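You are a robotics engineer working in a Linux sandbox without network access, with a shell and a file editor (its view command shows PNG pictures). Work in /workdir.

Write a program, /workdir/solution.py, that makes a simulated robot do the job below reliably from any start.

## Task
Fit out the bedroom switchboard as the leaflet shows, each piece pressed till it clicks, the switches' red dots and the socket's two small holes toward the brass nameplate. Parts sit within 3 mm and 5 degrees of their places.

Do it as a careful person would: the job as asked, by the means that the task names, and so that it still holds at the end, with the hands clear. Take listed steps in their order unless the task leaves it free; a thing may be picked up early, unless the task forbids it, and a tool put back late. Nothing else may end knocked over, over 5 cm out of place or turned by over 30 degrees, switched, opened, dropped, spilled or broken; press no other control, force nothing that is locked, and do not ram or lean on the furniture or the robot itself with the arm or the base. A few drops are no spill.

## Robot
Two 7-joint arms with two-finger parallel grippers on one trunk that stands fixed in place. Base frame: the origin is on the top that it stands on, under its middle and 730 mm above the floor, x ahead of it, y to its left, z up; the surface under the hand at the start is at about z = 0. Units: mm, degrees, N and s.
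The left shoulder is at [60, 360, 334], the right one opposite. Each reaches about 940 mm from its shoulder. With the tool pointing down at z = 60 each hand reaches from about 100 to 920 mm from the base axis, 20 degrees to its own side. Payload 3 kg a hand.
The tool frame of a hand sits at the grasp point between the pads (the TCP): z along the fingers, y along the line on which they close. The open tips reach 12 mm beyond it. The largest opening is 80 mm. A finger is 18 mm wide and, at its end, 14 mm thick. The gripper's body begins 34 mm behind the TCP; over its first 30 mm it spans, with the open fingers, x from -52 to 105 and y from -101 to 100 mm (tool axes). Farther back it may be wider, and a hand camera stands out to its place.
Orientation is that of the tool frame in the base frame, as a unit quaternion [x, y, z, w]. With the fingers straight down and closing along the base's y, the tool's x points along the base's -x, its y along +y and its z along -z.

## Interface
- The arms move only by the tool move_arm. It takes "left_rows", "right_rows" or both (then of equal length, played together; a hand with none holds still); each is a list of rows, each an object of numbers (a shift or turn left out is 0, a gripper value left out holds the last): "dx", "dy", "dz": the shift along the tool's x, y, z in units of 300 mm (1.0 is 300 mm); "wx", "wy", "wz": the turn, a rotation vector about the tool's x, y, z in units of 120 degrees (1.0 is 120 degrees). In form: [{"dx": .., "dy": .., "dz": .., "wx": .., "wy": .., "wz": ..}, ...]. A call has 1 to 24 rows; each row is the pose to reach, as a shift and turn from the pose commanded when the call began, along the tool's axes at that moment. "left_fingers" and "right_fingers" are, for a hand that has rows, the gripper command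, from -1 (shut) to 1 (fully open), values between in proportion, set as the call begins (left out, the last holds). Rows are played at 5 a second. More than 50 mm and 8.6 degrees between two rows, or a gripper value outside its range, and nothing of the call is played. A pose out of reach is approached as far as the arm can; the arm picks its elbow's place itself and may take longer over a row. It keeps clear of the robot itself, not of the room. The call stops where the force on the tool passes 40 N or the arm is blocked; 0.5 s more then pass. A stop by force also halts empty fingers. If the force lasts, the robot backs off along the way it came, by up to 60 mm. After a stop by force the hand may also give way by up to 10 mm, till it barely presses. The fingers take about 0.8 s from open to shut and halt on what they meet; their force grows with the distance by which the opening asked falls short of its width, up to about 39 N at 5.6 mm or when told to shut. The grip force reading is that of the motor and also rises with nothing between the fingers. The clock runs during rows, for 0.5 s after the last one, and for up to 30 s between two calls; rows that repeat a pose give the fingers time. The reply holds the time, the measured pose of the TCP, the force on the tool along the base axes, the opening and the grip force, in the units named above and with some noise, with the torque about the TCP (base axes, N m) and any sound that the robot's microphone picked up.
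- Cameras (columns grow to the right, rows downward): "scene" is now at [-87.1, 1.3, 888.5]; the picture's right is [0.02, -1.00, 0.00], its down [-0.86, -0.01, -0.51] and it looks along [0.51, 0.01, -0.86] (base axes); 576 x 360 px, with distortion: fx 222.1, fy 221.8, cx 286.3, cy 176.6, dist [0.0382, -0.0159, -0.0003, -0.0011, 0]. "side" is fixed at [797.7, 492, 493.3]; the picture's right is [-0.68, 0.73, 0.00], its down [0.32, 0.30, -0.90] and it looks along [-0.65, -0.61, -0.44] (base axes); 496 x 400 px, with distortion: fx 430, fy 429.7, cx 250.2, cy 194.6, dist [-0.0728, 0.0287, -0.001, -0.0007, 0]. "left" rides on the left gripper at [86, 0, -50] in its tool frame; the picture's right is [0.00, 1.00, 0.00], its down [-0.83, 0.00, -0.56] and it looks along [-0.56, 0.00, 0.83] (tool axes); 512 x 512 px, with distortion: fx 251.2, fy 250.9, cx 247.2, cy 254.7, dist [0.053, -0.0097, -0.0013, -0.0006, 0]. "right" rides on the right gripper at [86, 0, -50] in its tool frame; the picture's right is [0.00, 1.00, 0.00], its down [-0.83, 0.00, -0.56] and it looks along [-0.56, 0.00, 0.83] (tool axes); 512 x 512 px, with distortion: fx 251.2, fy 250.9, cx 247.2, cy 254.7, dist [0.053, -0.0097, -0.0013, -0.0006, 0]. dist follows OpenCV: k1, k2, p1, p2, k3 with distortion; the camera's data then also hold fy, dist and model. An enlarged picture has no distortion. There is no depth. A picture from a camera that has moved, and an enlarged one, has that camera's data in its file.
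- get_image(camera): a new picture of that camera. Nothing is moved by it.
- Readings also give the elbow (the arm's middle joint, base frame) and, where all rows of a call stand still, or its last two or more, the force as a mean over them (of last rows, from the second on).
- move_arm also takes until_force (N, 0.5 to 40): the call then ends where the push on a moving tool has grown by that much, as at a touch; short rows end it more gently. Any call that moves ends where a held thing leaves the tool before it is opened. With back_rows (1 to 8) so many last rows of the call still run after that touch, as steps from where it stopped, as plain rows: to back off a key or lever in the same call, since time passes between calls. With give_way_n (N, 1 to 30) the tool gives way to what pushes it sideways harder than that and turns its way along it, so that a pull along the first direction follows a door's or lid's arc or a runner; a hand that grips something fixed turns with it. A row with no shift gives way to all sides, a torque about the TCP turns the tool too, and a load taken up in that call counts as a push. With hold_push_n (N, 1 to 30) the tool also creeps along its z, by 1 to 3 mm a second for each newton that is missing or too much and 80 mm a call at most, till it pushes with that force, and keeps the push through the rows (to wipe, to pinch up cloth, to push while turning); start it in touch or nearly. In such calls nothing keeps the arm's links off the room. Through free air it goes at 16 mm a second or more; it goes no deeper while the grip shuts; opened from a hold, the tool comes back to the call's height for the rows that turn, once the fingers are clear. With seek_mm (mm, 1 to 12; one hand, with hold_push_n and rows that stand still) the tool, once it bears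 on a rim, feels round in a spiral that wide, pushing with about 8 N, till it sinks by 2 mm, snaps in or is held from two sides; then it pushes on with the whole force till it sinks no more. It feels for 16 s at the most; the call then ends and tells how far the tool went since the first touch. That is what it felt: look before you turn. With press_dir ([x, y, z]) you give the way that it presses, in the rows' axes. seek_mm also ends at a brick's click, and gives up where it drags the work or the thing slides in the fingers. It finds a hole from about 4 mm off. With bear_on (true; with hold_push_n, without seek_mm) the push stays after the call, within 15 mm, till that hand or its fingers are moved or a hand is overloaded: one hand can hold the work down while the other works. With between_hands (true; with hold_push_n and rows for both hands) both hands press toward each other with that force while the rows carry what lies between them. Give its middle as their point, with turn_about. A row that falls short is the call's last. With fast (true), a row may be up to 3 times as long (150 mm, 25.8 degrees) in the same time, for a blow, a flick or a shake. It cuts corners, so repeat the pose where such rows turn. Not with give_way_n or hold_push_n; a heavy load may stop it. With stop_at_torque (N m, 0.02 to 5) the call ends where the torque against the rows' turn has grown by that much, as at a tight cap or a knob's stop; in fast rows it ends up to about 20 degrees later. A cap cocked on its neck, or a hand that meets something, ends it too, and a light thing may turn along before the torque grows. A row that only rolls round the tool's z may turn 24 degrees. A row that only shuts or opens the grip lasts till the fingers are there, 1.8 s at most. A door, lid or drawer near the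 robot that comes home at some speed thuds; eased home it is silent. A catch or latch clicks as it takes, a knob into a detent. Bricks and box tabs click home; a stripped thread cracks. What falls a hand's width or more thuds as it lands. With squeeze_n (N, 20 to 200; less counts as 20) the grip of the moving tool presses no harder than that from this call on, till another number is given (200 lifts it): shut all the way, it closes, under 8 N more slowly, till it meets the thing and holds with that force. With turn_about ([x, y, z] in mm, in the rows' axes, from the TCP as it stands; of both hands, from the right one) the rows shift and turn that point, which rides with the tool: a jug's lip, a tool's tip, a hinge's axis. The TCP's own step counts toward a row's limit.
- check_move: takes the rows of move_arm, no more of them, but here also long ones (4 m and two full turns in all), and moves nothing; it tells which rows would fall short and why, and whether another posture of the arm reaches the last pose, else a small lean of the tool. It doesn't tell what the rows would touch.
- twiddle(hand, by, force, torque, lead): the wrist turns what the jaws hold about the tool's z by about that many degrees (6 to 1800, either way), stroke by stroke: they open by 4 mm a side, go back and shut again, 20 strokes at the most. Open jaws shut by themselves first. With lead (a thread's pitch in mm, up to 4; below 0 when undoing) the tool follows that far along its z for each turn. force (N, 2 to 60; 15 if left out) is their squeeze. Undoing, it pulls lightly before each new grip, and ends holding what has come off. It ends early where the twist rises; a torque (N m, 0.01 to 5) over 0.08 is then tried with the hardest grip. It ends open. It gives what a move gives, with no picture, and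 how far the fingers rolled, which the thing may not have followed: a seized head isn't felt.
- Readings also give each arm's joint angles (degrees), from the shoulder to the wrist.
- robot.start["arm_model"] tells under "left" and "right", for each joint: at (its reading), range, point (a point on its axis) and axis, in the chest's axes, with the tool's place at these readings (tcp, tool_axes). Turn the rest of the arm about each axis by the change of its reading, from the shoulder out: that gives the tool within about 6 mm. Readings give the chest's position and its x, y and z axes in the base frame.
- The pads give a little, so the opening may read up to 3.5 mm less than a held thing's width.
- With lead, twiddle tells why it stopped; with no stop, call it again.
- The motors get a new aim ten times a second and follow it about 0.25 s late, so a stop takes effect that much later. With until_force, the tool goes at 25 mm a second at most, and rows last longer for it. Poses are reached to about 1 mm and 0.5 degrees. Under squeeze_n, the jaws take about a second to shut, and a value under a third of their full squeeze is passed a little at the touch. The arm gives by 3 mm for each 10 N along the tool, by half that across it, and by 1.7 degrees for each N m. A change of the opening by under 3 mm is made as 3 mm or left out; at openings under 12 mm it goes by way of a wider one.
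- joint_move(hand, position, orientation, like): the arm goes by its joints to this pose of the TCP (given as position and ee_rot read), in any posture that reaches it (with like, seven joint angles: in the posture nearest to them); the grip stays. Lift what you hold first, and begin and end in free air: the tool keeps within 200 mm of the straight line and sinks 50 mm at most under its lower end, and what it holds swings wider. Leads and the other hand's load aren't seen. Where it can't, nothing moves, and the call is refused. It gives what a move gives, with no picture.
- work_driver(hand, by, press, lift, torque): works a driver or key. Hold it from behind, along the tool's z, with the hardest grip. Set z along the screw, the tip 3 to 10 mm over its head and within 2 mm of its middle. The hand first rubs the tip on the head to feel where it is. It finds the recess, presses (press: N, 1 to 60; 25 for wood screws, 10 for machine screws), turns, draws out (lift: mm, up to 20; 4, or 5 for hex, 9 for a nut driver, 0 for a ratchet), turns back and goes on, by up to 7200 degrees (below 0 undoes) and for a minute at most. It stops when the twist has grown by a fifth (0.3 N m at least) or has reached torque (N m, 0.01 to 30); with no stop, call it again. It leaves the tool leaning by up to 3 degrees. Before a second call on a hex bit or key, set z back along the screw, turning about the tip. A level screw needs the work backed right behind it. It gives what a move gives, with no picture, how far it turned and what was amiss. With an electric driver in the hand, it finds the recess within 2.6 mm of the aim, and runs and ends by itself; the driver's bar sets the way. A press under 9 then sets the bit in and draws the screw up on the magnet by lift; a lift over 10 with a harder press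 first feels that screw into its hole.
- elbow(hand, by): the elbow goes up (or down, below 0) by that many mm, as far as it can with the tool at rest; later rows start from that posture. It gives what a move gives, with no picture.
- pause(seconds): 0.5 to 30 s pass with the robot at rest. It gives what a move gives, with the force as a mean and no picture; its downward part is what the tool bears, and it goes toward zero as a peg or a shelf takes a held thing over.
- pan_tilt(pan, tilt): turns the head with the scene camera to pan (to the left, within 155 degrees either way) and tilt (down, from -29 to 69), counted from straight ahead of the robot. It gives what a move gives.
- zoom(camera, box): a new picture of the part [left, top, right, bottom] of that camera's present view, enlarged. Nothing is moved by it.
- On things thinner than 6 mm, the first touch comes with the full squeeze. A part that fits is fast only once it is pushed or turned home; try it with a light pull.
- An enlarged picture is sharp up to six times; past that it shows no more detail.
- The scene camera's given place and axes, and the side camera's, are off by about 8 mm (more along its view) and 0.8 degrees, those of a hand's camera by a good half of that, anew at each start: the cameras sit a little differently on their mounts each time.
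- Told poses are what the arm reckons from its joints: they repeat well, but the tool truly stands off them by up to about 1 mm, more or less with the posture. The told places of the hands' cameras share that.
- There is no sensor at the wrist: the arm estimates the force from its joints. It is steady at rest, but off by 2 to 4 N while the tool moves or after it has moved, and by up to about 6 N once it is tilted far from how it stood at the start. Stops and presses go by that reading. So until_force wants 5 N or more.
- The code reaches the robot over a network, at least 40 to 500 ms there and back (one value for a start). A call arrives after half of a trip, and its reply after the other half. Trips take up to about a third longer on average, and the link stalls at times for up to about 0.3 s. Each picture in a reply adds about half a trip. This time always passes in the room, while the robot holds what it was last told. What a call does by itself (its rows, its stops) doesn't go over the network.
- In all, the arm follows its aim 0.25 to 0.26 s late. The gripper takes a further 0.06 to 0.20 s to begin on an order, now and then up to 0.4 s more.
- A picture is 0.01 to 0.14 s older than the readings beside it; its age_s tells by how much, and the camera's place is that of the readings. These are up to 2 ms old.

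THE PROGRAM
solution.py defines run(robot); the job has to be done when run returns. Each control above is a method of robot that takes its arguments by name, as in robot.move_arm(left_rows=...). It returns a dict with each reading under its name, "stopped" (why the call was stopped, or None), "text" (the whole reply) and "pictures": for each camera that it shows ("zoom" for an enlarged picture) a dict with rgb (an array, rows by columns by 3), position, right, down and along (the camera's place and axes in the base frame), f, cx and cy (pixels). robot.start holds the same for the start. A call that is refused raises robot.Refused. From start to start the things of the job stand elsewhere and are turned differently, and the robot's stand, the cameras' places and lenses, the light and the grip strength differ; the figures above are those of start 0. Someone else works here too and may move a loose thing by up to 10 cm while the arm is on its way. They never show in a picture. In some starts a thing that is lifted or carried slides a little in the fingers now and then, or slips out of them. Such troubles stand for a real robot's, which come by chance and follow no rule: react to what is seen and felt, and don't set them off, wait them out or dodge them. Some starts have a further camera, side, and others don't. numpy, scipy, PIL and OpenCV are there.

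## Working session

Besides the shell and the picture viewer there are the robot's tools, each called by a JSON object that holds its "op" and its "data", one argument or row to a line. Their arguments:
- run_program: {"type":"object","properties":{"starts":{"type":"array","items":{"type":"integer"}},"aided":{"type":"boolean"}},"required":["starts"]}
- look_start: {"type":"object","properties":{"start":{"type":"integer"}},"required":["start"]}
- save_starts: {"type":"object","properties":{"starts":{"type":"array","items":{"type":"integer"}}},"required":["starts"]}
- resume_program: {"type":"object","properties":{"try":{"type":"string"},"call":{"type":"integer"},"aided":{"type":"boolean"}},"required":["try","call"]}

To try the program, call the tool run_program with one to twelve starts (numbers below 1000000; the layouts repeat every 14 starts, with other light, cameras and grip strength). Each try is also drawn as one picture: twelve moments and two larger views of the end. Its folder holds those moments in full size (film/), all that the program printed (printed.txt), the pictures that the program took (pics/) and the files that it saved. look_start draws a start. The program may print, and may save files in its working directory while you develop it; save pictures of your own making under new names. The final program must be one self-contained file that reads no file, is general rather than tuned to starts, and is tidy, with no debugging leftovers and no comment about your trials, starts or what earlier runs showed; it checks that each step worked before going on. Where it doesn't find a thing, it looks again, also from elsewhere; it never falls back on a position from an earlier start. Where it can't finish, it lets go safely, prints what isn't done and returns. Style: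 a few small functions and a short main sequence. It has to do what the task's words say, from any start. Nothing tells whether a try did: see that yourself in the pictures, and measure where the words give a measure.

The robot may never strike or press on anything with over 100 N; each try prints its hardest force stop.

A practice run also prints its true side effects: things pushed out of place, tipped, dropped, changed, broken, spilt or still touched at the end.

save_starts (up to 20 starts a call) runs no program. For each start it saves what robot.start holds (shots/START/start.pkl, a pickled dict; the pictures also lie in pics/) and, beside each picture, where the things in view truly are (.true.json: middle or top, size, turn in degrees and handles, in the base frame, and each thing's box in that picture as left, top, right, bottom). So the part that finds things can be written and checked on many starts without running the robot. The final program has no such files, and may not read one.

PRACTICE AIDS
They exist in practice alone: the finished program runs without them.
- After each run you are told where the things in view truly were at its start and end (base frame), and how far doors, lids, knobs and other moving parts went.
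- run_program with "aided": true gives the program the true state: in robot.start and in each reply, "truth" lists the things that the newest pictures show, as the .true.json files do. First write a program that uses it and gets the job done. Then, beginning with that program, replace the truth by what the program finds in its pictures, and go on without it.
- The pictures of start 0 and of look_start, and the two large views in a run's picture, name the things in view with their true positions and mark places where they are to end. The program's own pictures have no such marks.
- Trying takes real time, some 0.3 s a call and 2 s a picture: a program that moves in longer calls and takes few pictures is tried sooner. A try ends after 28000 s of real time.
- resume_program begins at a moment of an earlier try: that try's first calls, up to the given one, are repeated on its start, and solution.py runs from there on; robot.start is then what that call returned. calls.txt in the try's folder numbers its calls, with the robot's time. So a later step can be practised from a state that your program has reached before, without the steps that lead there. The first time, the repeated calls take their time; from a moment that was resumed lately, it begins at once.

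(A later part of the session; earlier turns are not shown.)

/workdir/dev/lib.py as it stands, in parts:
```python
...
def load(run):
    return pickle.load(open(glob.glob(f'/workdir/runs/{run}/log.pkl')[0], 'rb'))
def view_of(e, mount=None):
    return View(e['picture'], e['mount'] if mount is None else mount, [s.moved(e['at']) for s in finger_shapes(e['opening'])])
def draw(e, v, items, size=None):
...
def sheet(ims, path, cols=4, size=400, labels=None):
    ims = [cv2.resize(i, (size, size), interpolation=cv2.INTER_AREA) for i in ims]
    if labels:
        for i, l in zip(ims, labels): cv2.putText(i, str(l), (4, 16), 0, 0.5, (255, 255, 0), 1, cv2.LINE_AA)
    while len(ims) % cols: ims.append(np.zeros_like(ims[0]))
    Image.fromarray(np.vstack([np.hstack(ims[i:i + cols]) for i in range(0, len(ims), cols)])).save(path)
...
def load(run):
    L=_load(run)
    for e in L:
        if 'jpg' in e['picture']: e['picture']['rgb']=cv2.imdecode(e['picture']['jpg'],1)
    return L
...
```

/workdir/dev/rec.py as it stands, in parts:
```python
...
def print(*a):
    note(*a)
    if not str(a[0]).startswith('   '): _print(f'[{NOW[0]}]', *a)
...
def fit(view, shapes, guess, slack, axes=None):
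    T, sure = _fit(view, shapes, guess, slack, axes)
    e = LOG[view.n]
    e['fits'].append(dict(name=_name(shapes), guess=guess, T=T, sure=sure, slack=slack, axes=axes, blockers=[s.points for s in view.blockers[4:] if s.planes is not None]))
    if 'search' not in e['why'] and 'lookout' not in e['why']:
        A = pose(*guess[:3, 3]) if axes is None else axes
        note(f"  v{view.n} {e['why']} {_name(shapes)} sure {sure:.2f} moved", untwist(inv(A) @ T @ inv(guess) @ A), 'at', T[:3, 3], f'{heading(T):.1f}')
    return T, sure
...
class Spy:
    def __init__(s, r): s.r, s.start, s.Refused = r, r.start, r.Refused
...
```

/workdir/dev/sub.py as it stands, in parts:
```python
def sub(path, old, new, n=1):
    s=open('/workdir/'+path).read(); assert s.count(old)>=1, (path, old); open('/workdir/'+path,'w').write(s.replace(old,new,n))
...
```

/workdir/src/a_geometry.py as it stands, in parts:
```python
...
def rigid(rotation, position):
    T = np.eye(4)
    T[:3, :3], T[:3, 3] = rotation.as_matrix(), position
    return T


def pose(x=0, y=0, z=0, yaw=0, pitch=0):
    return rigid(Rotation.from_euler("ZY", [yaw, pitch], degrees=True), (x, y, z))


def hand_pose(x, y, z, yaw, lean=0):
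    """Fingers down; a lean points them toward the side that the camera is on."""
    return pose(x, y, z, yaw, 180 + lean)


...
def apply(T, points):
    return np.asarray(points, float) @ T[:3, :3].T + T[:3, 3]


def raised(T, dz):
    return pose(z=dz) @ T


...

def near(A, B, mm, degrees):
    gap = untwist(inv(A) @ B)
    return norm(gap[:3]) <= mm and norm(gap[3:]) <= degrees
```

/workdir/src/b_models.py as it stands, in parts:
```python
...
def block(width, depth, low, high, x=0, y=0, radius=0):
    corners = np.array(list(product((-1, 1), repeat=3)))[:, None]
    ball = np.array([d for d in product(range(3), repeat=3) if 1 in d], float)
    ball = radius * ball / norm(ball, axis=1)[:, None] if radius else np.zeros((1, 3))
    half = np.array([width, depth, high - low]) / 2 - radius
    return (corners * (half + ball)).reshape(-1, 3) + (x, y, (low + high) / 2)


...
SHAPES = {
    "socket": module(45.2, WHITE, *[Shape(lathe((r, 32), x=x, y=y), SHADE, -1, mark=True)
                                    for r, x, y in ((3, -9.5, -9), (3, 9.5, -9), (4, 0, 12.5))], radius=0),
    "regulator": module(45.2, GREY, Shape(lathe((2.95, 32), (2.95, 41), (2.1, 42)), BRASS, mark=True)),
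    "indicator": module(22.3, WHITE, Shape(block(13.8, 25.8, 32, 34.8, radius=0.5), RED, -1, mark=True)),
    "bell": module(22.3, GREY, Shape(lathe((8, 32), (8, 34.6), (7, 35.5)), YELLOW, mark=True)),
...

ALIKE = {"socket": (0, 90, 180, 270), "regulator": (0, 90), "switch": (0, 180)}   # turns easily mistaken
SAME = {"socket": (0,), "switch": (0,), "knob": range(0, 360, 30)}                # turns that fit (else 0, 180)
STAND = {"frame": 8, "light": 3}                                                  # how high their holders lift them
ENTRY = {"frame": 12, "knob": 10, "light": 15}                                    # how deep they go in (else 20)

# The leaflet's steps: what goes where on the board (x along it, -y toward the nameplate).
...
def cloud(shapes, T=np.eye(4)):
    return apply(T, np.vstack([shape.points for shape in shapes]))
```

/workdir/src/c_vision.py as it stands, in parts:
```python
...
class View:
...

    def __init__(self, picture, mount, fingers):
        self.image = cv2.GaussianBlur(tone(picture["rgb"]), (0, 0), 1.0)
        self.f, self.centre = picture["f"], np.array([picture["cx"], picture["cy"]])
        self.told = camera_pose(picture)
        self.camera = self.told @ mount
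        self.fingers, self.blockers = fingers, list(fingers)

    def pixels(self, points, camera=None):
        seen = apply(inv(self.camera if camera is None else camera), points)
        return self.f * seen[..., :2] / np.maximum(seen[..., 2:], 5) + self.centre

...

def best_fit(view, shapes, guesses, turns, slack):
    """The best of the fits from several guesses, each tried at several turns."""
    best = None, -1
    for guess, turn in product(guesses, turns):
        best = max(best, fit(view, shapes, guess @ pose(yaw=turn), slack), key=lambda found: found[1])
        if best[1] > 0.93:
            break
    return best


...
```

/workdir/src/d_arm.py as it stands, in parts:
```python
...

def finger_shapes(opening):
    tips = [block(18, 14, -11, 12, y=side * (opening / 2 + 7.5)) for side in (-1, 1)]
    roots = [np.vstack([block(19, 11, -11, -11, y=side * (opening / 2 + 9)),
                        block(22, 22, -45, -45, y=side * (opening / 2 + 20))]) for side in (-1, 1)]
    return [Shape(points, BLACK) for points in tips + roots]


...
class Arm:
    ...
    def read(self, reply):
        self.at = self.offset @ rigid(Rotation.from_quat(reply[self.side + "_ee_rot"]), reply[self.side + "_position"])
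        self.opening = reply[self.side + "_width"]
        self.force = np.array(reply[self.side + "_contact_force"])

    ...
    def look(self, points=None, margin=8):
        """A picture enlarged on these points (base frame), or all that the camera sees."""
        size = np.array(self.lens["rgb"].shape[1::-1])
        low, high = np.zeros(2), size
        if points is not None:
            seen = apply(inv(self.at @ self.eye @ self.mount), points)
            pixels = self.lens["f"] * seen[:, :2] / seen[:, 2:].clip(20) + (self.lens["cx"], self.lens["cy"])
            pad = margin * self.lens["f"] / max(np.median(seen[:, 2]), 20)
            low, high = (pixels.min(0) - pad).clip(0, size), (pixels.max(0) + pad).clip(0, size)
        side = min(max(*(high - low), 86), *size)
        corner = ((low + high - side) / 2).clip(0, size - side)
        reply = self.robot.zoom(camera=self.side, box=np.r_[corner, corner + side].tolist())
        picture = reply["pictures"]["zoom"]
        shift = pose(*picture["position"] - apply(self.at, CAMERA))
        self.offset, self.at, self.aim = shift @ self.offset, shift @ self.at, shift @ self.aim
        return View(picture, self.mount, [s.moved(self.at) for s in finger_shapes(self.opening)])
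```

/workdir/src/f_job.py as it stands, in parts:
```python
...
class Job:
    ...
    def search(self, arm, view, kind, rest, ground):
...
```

```bash
cd /workdir; python3 - <<'E'
import re,glob,collections
rows=collections.defaultdict(list)
for f in sorted(glob.glob('runs/017_start*/trace.txt')):
    kind=None; cur=None
    for l in open(f):
        if 'MOVE' in l: kind=l.split()[3]
        m=re.search(r'\]    in \[(.*)\]',l)
        if m: rows[kind].append(float(m.group(1).split()[2]))
for k,v in rows.items(): print(k,sorted(v))
E
grep -h "slid\|moved" runs/017_start*/trace.txt | grep -E "line_up|set_down" | grep -v board | python3 -c "
import sys,re
for l in sys.stdin:
    m=re.search(r'sure (\S+) moved \[(.*?)\]',l); v=[float(x) for x in m.group(2).split()]
    if max(map(abs,v))>1.5 or float(m.group(1))<0.7: print(l.strip()[:150])
"
```

```text
socket [0.4, 1.1, 1.3, 1.4, 1.6, 1.6, 1.7, 1.7, 1.8, 1.8, 2.0]
regulator [1.0, 1.4, 1.4, 1.4, 1.5, 1.5, 1.6, 1.6, 1.7, 1.7, 1.8]
indicator [4.9, 5.0, 5.3, 5.4, 5.5, 5.5, 5.7, 5.9, 6.1, 6.2, 6.2]
bell [5.0, 5.2, 5.4, 5.5, 5.5, 5.6, 5.6, 5.8, 5.8, 6.0, 6.2]
switch [4.6, 5.0, 5.0, 5.2, 5.2, 5.4, 5.5, 5.6, 5.6, 5.6, 5.7, 5.7, 5.7, 5.7, 5.8, 5.8, 5.8, 5.9, 5.9, 5.9, 6.1, 6.1, 6.1, 6.1, 6.1, 6.1, 6.1, 6.1, 6.2, 6.3, 6.3, 6.4, 6.7]
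frame [0.1, 0.8, 0.9, 1.0, 1.0, 1.1, 1.2, 1.6, 9.4, 11.3, 13.1]
knob [0.4, 0.6, 0.8, 1.6, 2.1, 6.8, 7.5, 8.5, 9.6]
light [4.6, 4.9, 5.0, 5.0, 5.4, 5.5, 13.5, 14.3]
[78 t179]   v34 line_up/look regulator sure 0.27 moved [ 0.1 -0.2  0.3  0.1 -0.  -0. ] at [188.5 -57.   89.2] -103.3
[78 t179]   v34 line_up/look regulator sure 0.95 moved [ 0.2 -0.2  6.   0.1 -0.6  0. ] at [188.4 -57.3  83.5] -103.3
[185 t346]   v57 line_up/look switch sure 0.45 moved [ 0.4 -0.3  1.8  0.3  1.2 -0.1] at [ 216.6 -131.    87.8] -80.0
[185 t346]   v57 line_up/look switch sure 0.93 moved [ 0.1 -0.2  4.2  0.6 -0.5 -0.2] at [ 216.6 -130.    85.2] -79.8
[229 t421]   v67 line_up/look switch sure 0.34 moved [ 0.1 -0.1  0.4 -0.   0.4  0. ] at [ 224.3 -175.    89.8] -79.5
[229 t421]   v67 line_up/look switch sure 0.95 moved [ 0.  -0.1  5.6 -0.  -0.1  0. ] at [ 224.3 -174.7   84.6] -79.5
[77 t194]   v33 line_up/look regulator sure 0.99 moved [ 0.2 -0.   2.8 -0.  -0.6 -0. ] at [ 204.9 -148.7   86.8] 88.6
[282 t590]   v86 line_up/look frame sure 0.92 moved [-0.3 -0.1  2.6 -0.   4.5  0.2] at [218.5  18.5  85.9] -95.7
```

```bash
cd /workdir; python3 - <<'E'
exec(open('dev/lib.py').read())
L=load('017_start17')
print(L[29]['picture']['rgb'].shape)
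ims=[L[29]['picture']['rgb'],L[31]['picture']['rgb']]
a=L[29]['picture']['rgb']; v=view_of(L[29]); p=v.pixels([[336,265,24]])[0].astype(int); ims.append(a[p[1]-90:p[1]+90,p[0]-90:p[0]+90])
s=np.array(Image.open('start0/pics/000_scene.png').convert('RGB')); print(s.shape)
s2=np.array(Image.open('start0/pics/000_side.png').convert('RGB')); print(s2.shape)
ims.append(s[40:240,340:540]); ims.append(s2[:400,:400]); ims.append(np.array(Image.open('start0/pics/000_left.png').convert('RGB')))
sheet(ims,'pics/a.png',3,600)
E
```

```text
(512, 512, 3)
(360, 576, 3)
(400, 496, 3)
```

View /workdir/pics/a.png

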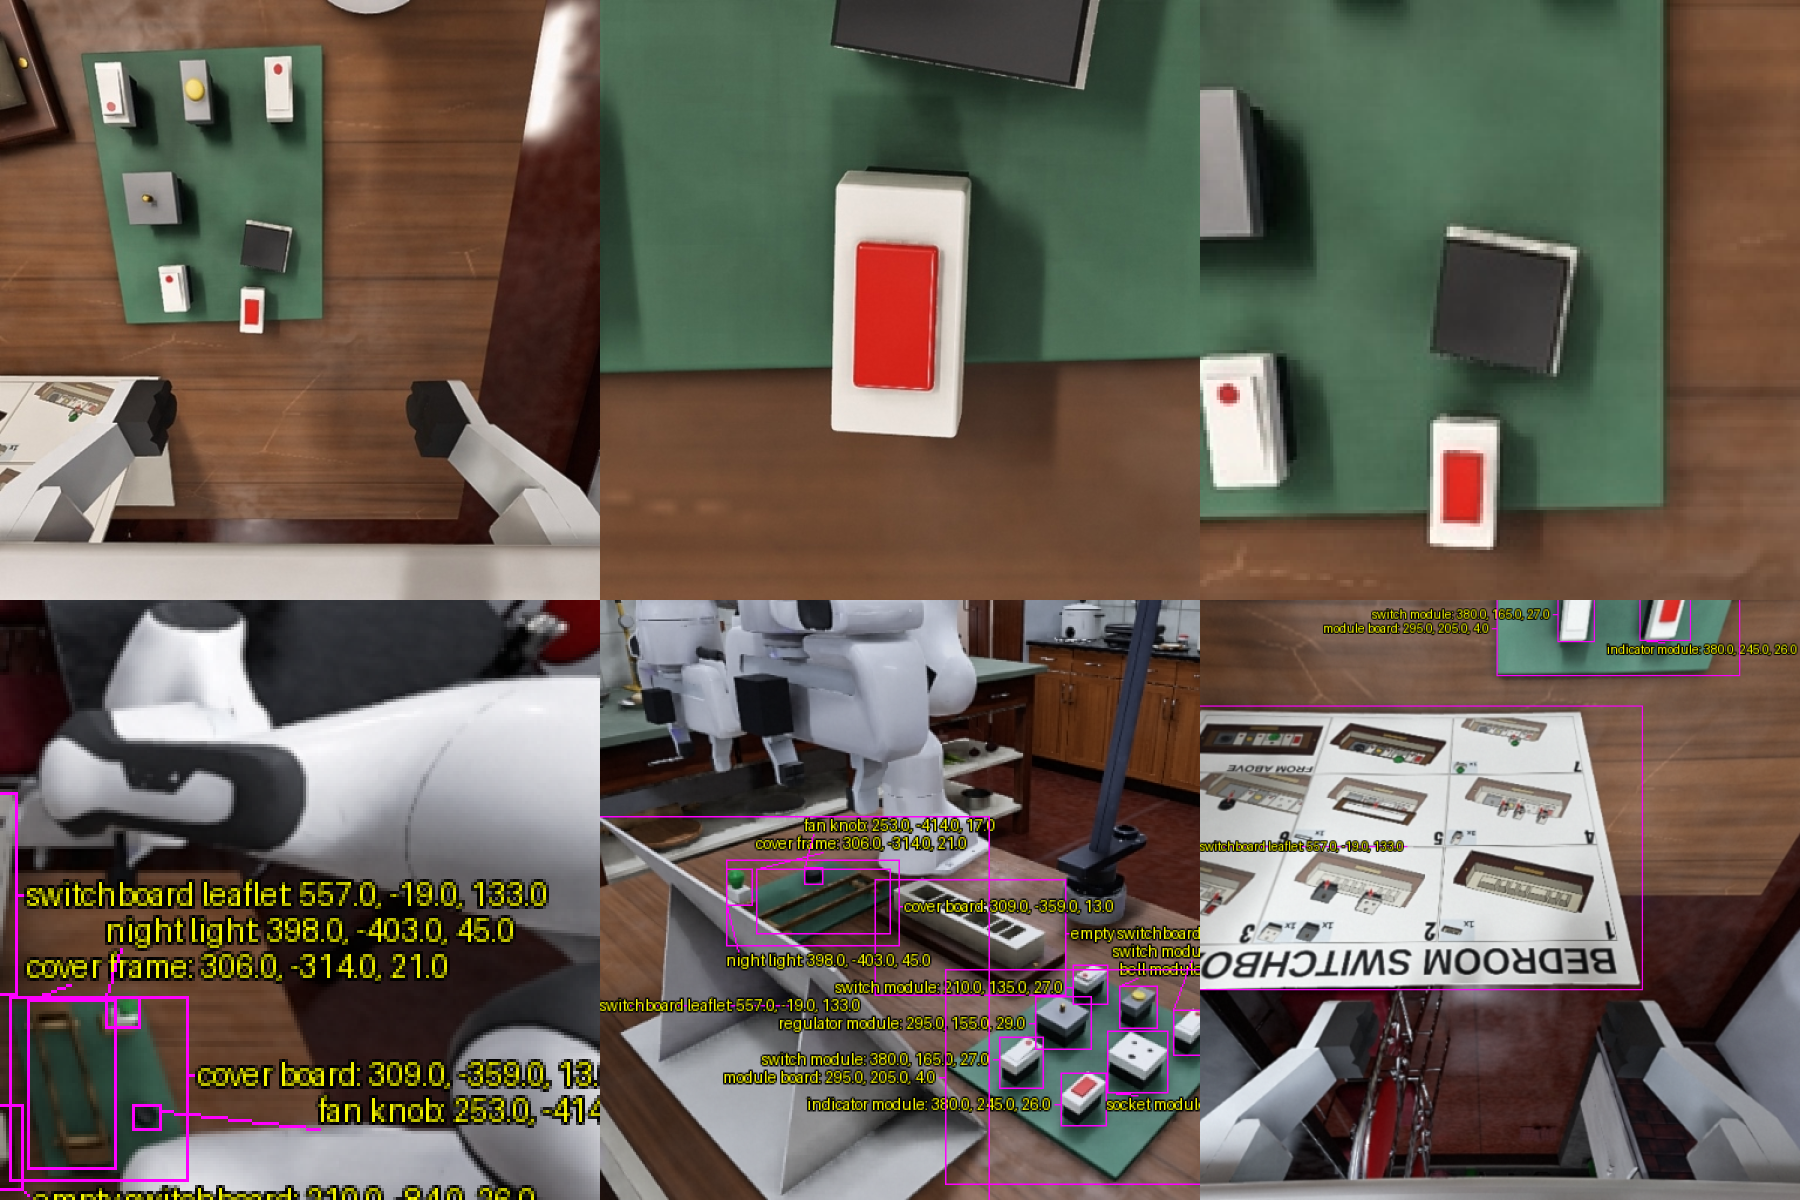

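```bash
cd /workdir; cp -r src dev/src_017; cat dev/sub.py; python3 - <<'E'
exec(open('dev/sub.py').read())
# ---- models
sub(B,'''ALIKE = {"socket": (0, 90, 180, 270), "regulator": (0, 90), "switch": (0, 180)}   # turns easily mistaken
SAME = {"socket": (0,), "switch": (0,), "knob": range(0, 360, 30)}                # turns that fit (else 0, 180)
STAND = {"frame": 8, "light": 3}                                                  # how high their holders lift them
ENTRY = {"frame": 12, "knob": 10, "light": 15}                                    # how deep they go in (else 20)
''','''# The turns of a piece that are easily mistaken for one another, and those with which it fits its seat.
ALIKE = dict.fromkeys(SHAPES, turns(0)) | {"socket": turns(0, 90, 180, 270), "regulator": turns(0, 90),
                                           "switch": turns(0, 180), "knob": [pose(), pose(z=17, pitch=180)]}
SAME = dict.fromkeys(SHAPES, turns(0, 180)) | {"socket": turns(0), "switch": turns(0),
                                               "knob": turns(*range(0, 360, 30))}
STAND = {"frame": 8, "light": 3}                    # how high their holders lift them
ENTRY = {"frame": 12, "knob": 10, "light": 15}      # how deep they go in (else 20)
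''')
s=open(B).read().rstrip('\n')+'''


def middle(kind):
    """A piece's centre of mass."""
    solids = [shape.points for shape in SHAPES[kind] if shape.planes is not None]
    return np.average([(p.min(0) + p.max(0)) / 2 for p in solids], 0, [ConvexHull(p).volume for p in solids])


def grounded(kind, turn):
    """The piece so turned, touching the level z = 0, its middle over the origin."""
    T = rigid(turn, -turn.apply(middle(kind)))
    return raised(T, -cloud(SHAPES[kind], T)[:, 2].min())


def rests(kind):
    """How a piece can lie on a level top: on its foot, on its head, and on either kind of side."""
    faces = ConvexHull(cloud(SHAPES[kind]) - middle(kind)).equations
    downs = [faces[np.argmax(faces[:, 3] - 100 * (faces[:, :3] @ side < 0.85)), :3] for side in np.eye(3)[::-1]]
    toppled = [grounded(kind, Rotation.align_vectors([(0, 0, -1)], [down])[0]) for down in downs]
    return [pose()] + (toppled if kind != "frame" else [])

'''
open(B,'w').write(s)
sub(G,'''def hand_pose(''','''def turns(*yaws):
    return [pose(yaw=yaw) for yaw in yaws]


def hand_pose(''')
sub(G,'''def near(''','''def tilt(T):
    return np.degrees(np.arccos(np.clip(T[2, 2], -1, 1)))


def near(''')
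# ---- vision
sub(V,'''def best_fit(view, shapes, guesses, turns, slack):
    """The best of the fits from several guesses, each tried at several turns."""
    best = None, -1
    for guess, turn in product(guesses, turns):
        best = max(best, fit(view, shapes, guess @ pose(yaw=turn), slack), key=lambda found: found[1])
        if best[1] > 0.93:
            break
    return best
''','''def best_fit(view, shapes, guesses, variants, slack):
    """The best of the fits from several guesses, each in several variants; the first where they are as good."""
    best = None, -1
    for guess, variant in product(guesses, variants):
        found = fit(view, shapes, guess @ variant, slack)
        best = found if found[1] > best[1] + 0.03 else best
        if best[1] > 0.93:
            break
    return best
''')
sub(V,'''    def __init__(self, picture, mount, fingers):''','''    def __init__(self, picture, mount, hand):''')
sub(V,'''self.fingers, self.blockers = fingers, list(fingers)''','''self.hand, self.blockers = hand, list(hand)''')
sub(A,'''def finger_shapes(opening):''','''def hand_shapes(opening):''')
sub(A,'''for points in tips + roots]''','''for points in tips + roots + [block(64, 200, -100, -33)]]''')
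sub(A,'''in finger_shapes(self.opening)''','''in hand_shapes(self.opening)''')
E
sed -i 's/finger_shapes/hand_shapes/' dev/lib.py; sed -i 's/blockers\[4:\]/blockers[5:]/' dev/rec.py
python3 - <<'E'
import warnings; warnings.simplefilter('error')
exec(open('/workdir/dev/lib.py').read())
import scipy; print(scipy.__version__, sys.version)
for k in SHAPES:
    print(k, middle(k), [(round(tilt(T)), T[2,:3].round(2).tolist(), round(apply(T,middle(k))[2],1)) for T in rests(k)])
ims=[]
for s in range(15,27):
    L=load(f'017_start{s}')
    for side in ('left','right'):
        e=[e for e in L if 'lookout' in e['why'] and e['side']==side][-1]; v=view_of(e)
        im=e['picture']['rgb'].copy()
        for q in v.pixels(apply(e['at'],[(32,y,-33) for y in range(-60,61,3)])): cv2.circle(im,tuple(np.int32(q)),1,(255,0,255),-1)
        ims.append(im[420:512,150:350])
Image.fromarray(np.vstack([np.hstack(ims[i:i+6]) for i in range(0,24,6)])).resize((1800,552)).save('/workdir/pics/a.png')
E
```

```text
def sub(path, old, new, n=1):
    s=open('/workdir/'+path).read(); assert s.count(old)>=1, (path, old); open('/workdir/'+path,'w').write(s.replace(old,new,n))
G,B,V,A,P,J=['src/'+n+'.py' for n in 'a_geometry b_models c_vision d_arm e_plan f_job'.split()]
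1.16.1 3.13.15 (main, Aug  5 2026, 12:25:43) [GCC 15.3.0]
socket [ 0.    0.   16.93] [(0, [0.0, 0.0, 1.0], np.float64(16.9)), (180, [-0.0, 0.0, -1.0], np.float64(15.1)), (80, [0.0, -0.98, 0.18], np.float64(21.6)), (84, [-0.99, 0.0, 0.11], np.float64(22.2))]
regulator [ 0.    0.   17.01] [(0, [0.0, 0.0, 1.0], np.float64(17.0)), (153, [0.0, 0.45, -0.89], np.float64(23.2)), (80, [0.0, -0.99, 0.17], np.float64(21.5)), (84, [-1.0, 0.0, 0.1], np.float64(22.1))]
indicator [ 0.    0.   17.87] [(0, [0.0, 0.0, 1.0], np.float64(17.9)), (180, [-0.0, 0.0, -1.0], np.float64(16.9)), (80, [0.0, -0.99, 0.17], np.float64(21.6)), (84, [-1.0, 0.0, 0.1], np.float64(10.8))]
bell [ 0.   0.  17.7] [(0, [0.0, 0.0, 1.0], np.float64(17.7)), (180, [-0.0, 0.0, -1.0], np.float64(17.8)), (80, [0.0, -0.99, 0.17], np.float64(21.6)), (84, [-1.0, 0.0, 0.1], np.float64(10.8))]
switch [ 0.   -0.01 18.28] [(0, [0.0, 0.0, 1.0], np.float64(18.3)), (171, [0.0, -0.15, -0.99], np.float64(17.0)), (80, [0.0, -0.99, 0.17], np.float64(21.7)), (84, [-1.0, 0.0, 0.1], np.float64(10.8))]
frame [0.  0.  4.5] [(0, [0.0, 0.0, 1.0], np.float64(4.5))]
knob [0.  0.  8.5] [(0, [0.0, 0.0, 1.0], np.float64(8.5)), (180, [-0.0, 0.0, -1.0], np.float64(8.5)), (90, [-0.13, -0.99, 0.0], np.float64(14.8)), (90, [-0.99, 0.13, -0.0], np.float64(14.8))]
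light [ 0.    0.   35.29] [(0, [0.0, 0.0, 1.0], np.float64(35.3)), (180, [-0.0, 0.0, -1.0], np.float64(31.7)), (88, [0.0, -1.0, 0.04], np.float64(12.7)), (101, [-0.98, 0.0, -0.2], np.float64(17.5))]Exception ignored in: <_io.FileIO name='/workdir/dev/lib.py' mode='rb' closefd=True>
Traceback (most recent call last):
  File "<stdin>", line 2, in <module>
ResourceWarning: unclosed file <_io.TextIOWrapper name='/workdir/dev/lib.py' mode='r' encoding='UTF-8'>
Exception ignored in: <_io.FileIO name='/workdir/src/a_geometry.py' mode='rb' closefd=True>
Traceback (most recent call last):
  File "<string>", line 2, in <genexpr>
ResourceWarning: unclosed file <_io.TextIOWrapper name='/workdir/src/a_geometry.py' mode='r' encoding='UTF-8'>
Exception ignored in: <_io.FileIO name='/workdir/src/b_models.py' mode='rb' closefd=True>
Traceback (most recent call last):
  File "<string>", line 2, in <genexpr>
ResourceWarning: unclosed file <_io.TextIOWrapper name='/workdir/src/b_models.py' mode='r' encoding='UTF-8'>
Exception ignored in: <_io.FileIO name='/workdir/src/c_vision.py' mode='rb' closefd=True>
Traceback (most recent call last):
  File "<string>", line 2, in <genexpr>
ResourceWarning: unclosed file <_io.TextIOWrapper name='/workdir/src/c_vision.py' mode='r' encoding='UTF-8'>
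Exception ignored in: <_io.FileIO name='/workdir/src/d_arm.py' mode='rb' closefd=True>
Traceback (most recent call last):
  File "<string>", line 2, in <genexpr>
ResourceWarning: unclosed file <_io.TextIOWrapper name='/workdir/src/d_arm.py' mode='r' encoding='UTF-8'>
Exception ignored in: <_io.FileIO name='/workdir/src/e_plan.py' mode='rb' closefd=True>
Traceback (most recent call last):
  File "<string>", line 2, in <genexpr>
ResourceWarning: unclosed file <_io.TextIOWrapper name='/workdir/src/e_plan.py' mode='r' encoding='UTF-8'>
Exception ignored in: <_io.FileIO name='/workdir/src/f_job.py' mode='rb' closefd=True>
Traceback (most recent call last):
  File "<string>", line 2, in <genexpr>
ResourceWarning: unclosed file <_io.TextIOWrapper name='/workdir/src/f_job.py' mode='r' encoding='UTF-8'>
Exception ignored in: <_io.FileIO name='/workdir/runs/017_start15/log.pkl' mode='rb' closefd=True>
Traceback (most recent call last):
  File "<string>", line 6, in load
ResourceWarning: unclosed file <_io.BufferedReader name='/workdir/runs/017_start15/log.pkl'>
Exception ignored in: <_io.FileIO name='/workdir/runs/017_start16/log.pkl' mode='rb' closefd=True>
Traceback (most recent call last):
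  File "<string>", line 6, in load
ResourceWarning: unclosed file <_io.BufferedReader name='/workdir/runs/017_start16/log.pkl'>
Exception ignored in: <_io.FileIO name='/workdir/runs/017_start17/log.pkl' mode='rb' closefd=True>
Traceback (most recent call last):
  File "<string>", line 6, in load
ResourceWarning: unclosed file <_io.BufferedReader name='/workdir/runs/017_start17/log.pkl'>
Exception ignored in: <_io.FileIO name='/workdir/runs/017_start18/log.pkl' mode='rb' closefd=True>
Traceback (most recent call last):
  File "<string>", line 6, in load
ResourceWarning: unclosed file <_io.BufferedReader name='/workdir/runs/017_start18/log.pkl'>
Exception ignored in: <_io.FileIO name='/workdir/runs/017_start19/log.pkl' mode='rb' closefd=True>
Traceback (most recent call last):
  File "<string>", line 6, in load
ResourceWarning: unclosed file <_io.BufferedReader name='/workdir/runs/017_start19/log.pkl'>
Exception ignored in: <_io.FileIO name='/workdir/runs/017_start20/log.pkl' mode='rb' closefd=True>
Traceback (most recent call last):
  File "<string>", line 6, in load
ResourceWarning: unclosed file <_io.BufferedReader name='/workdir/runs/017_start20/log.pkl'>
Exception ignored in: <_io.FileIO name='/workdir/runs/017_start21/log.pkl' mode='rb' closefd=True>
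Traceback (most recent call last):
  File "<string>", line 6, in load
ResourceWarning: unclosed file <_io.BufferedReader name='/workdir/runs/017_start21/log.pkl'>
Exception ignored in: <_io.FileIO name='/workdir/runs/017_start22/log.pkl' mode='rb' closefd=True>
Traceback (most recent call last):
  File "<string>", line 6, in load
ResourceWarning: unclosed file <_io.BufferedReader name='/workdir/runs/017_start22/log.pkl'>
Exception ignored in: <_io.FileIO name='/workdir/runs/017_start23/log.pkl' mode='rb' closefd=True>
Traceback (most recent call last):
  File "<string>", line 6, in load
ResourceWarning: unclosed file <_io.BufferedReader name='/workdir/runs/017_start23/log.pkl'>
Exception ignored in: <_io.FileIO name='/workdir/runs/017_start24/log.pkl' mode='rb' closefd=True>
Traceback (most recent call last):
  File "<string>", line 6, in load
ResourceWarning: unclosed file <_io.BufferedReader name='/workdir/runs/017_start24/log.pkl'>
Exception ignored in: <_io.FileIO name='/workdir/runs/017_start25/log.pkl' mode='rb' closefd=True>
Traceback (most recent call last):
  File "<string>", line 6, in load
ResourceWarning: unclosed file <_io.BufferedReader name='/workdir/runs/017_start25/log.pkl'>
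Exception ignored in: <_io.FileIO name='/workdir/runs/017_start26/log.pkl' mode='rb' closefd=True>
Traceback (most recent call last):
  File "<string>", line 6, in load
ResourceWarning: unclosed file <_io.BufferedReader name='/workdir/runs/017_start26/log.pkl'>
```

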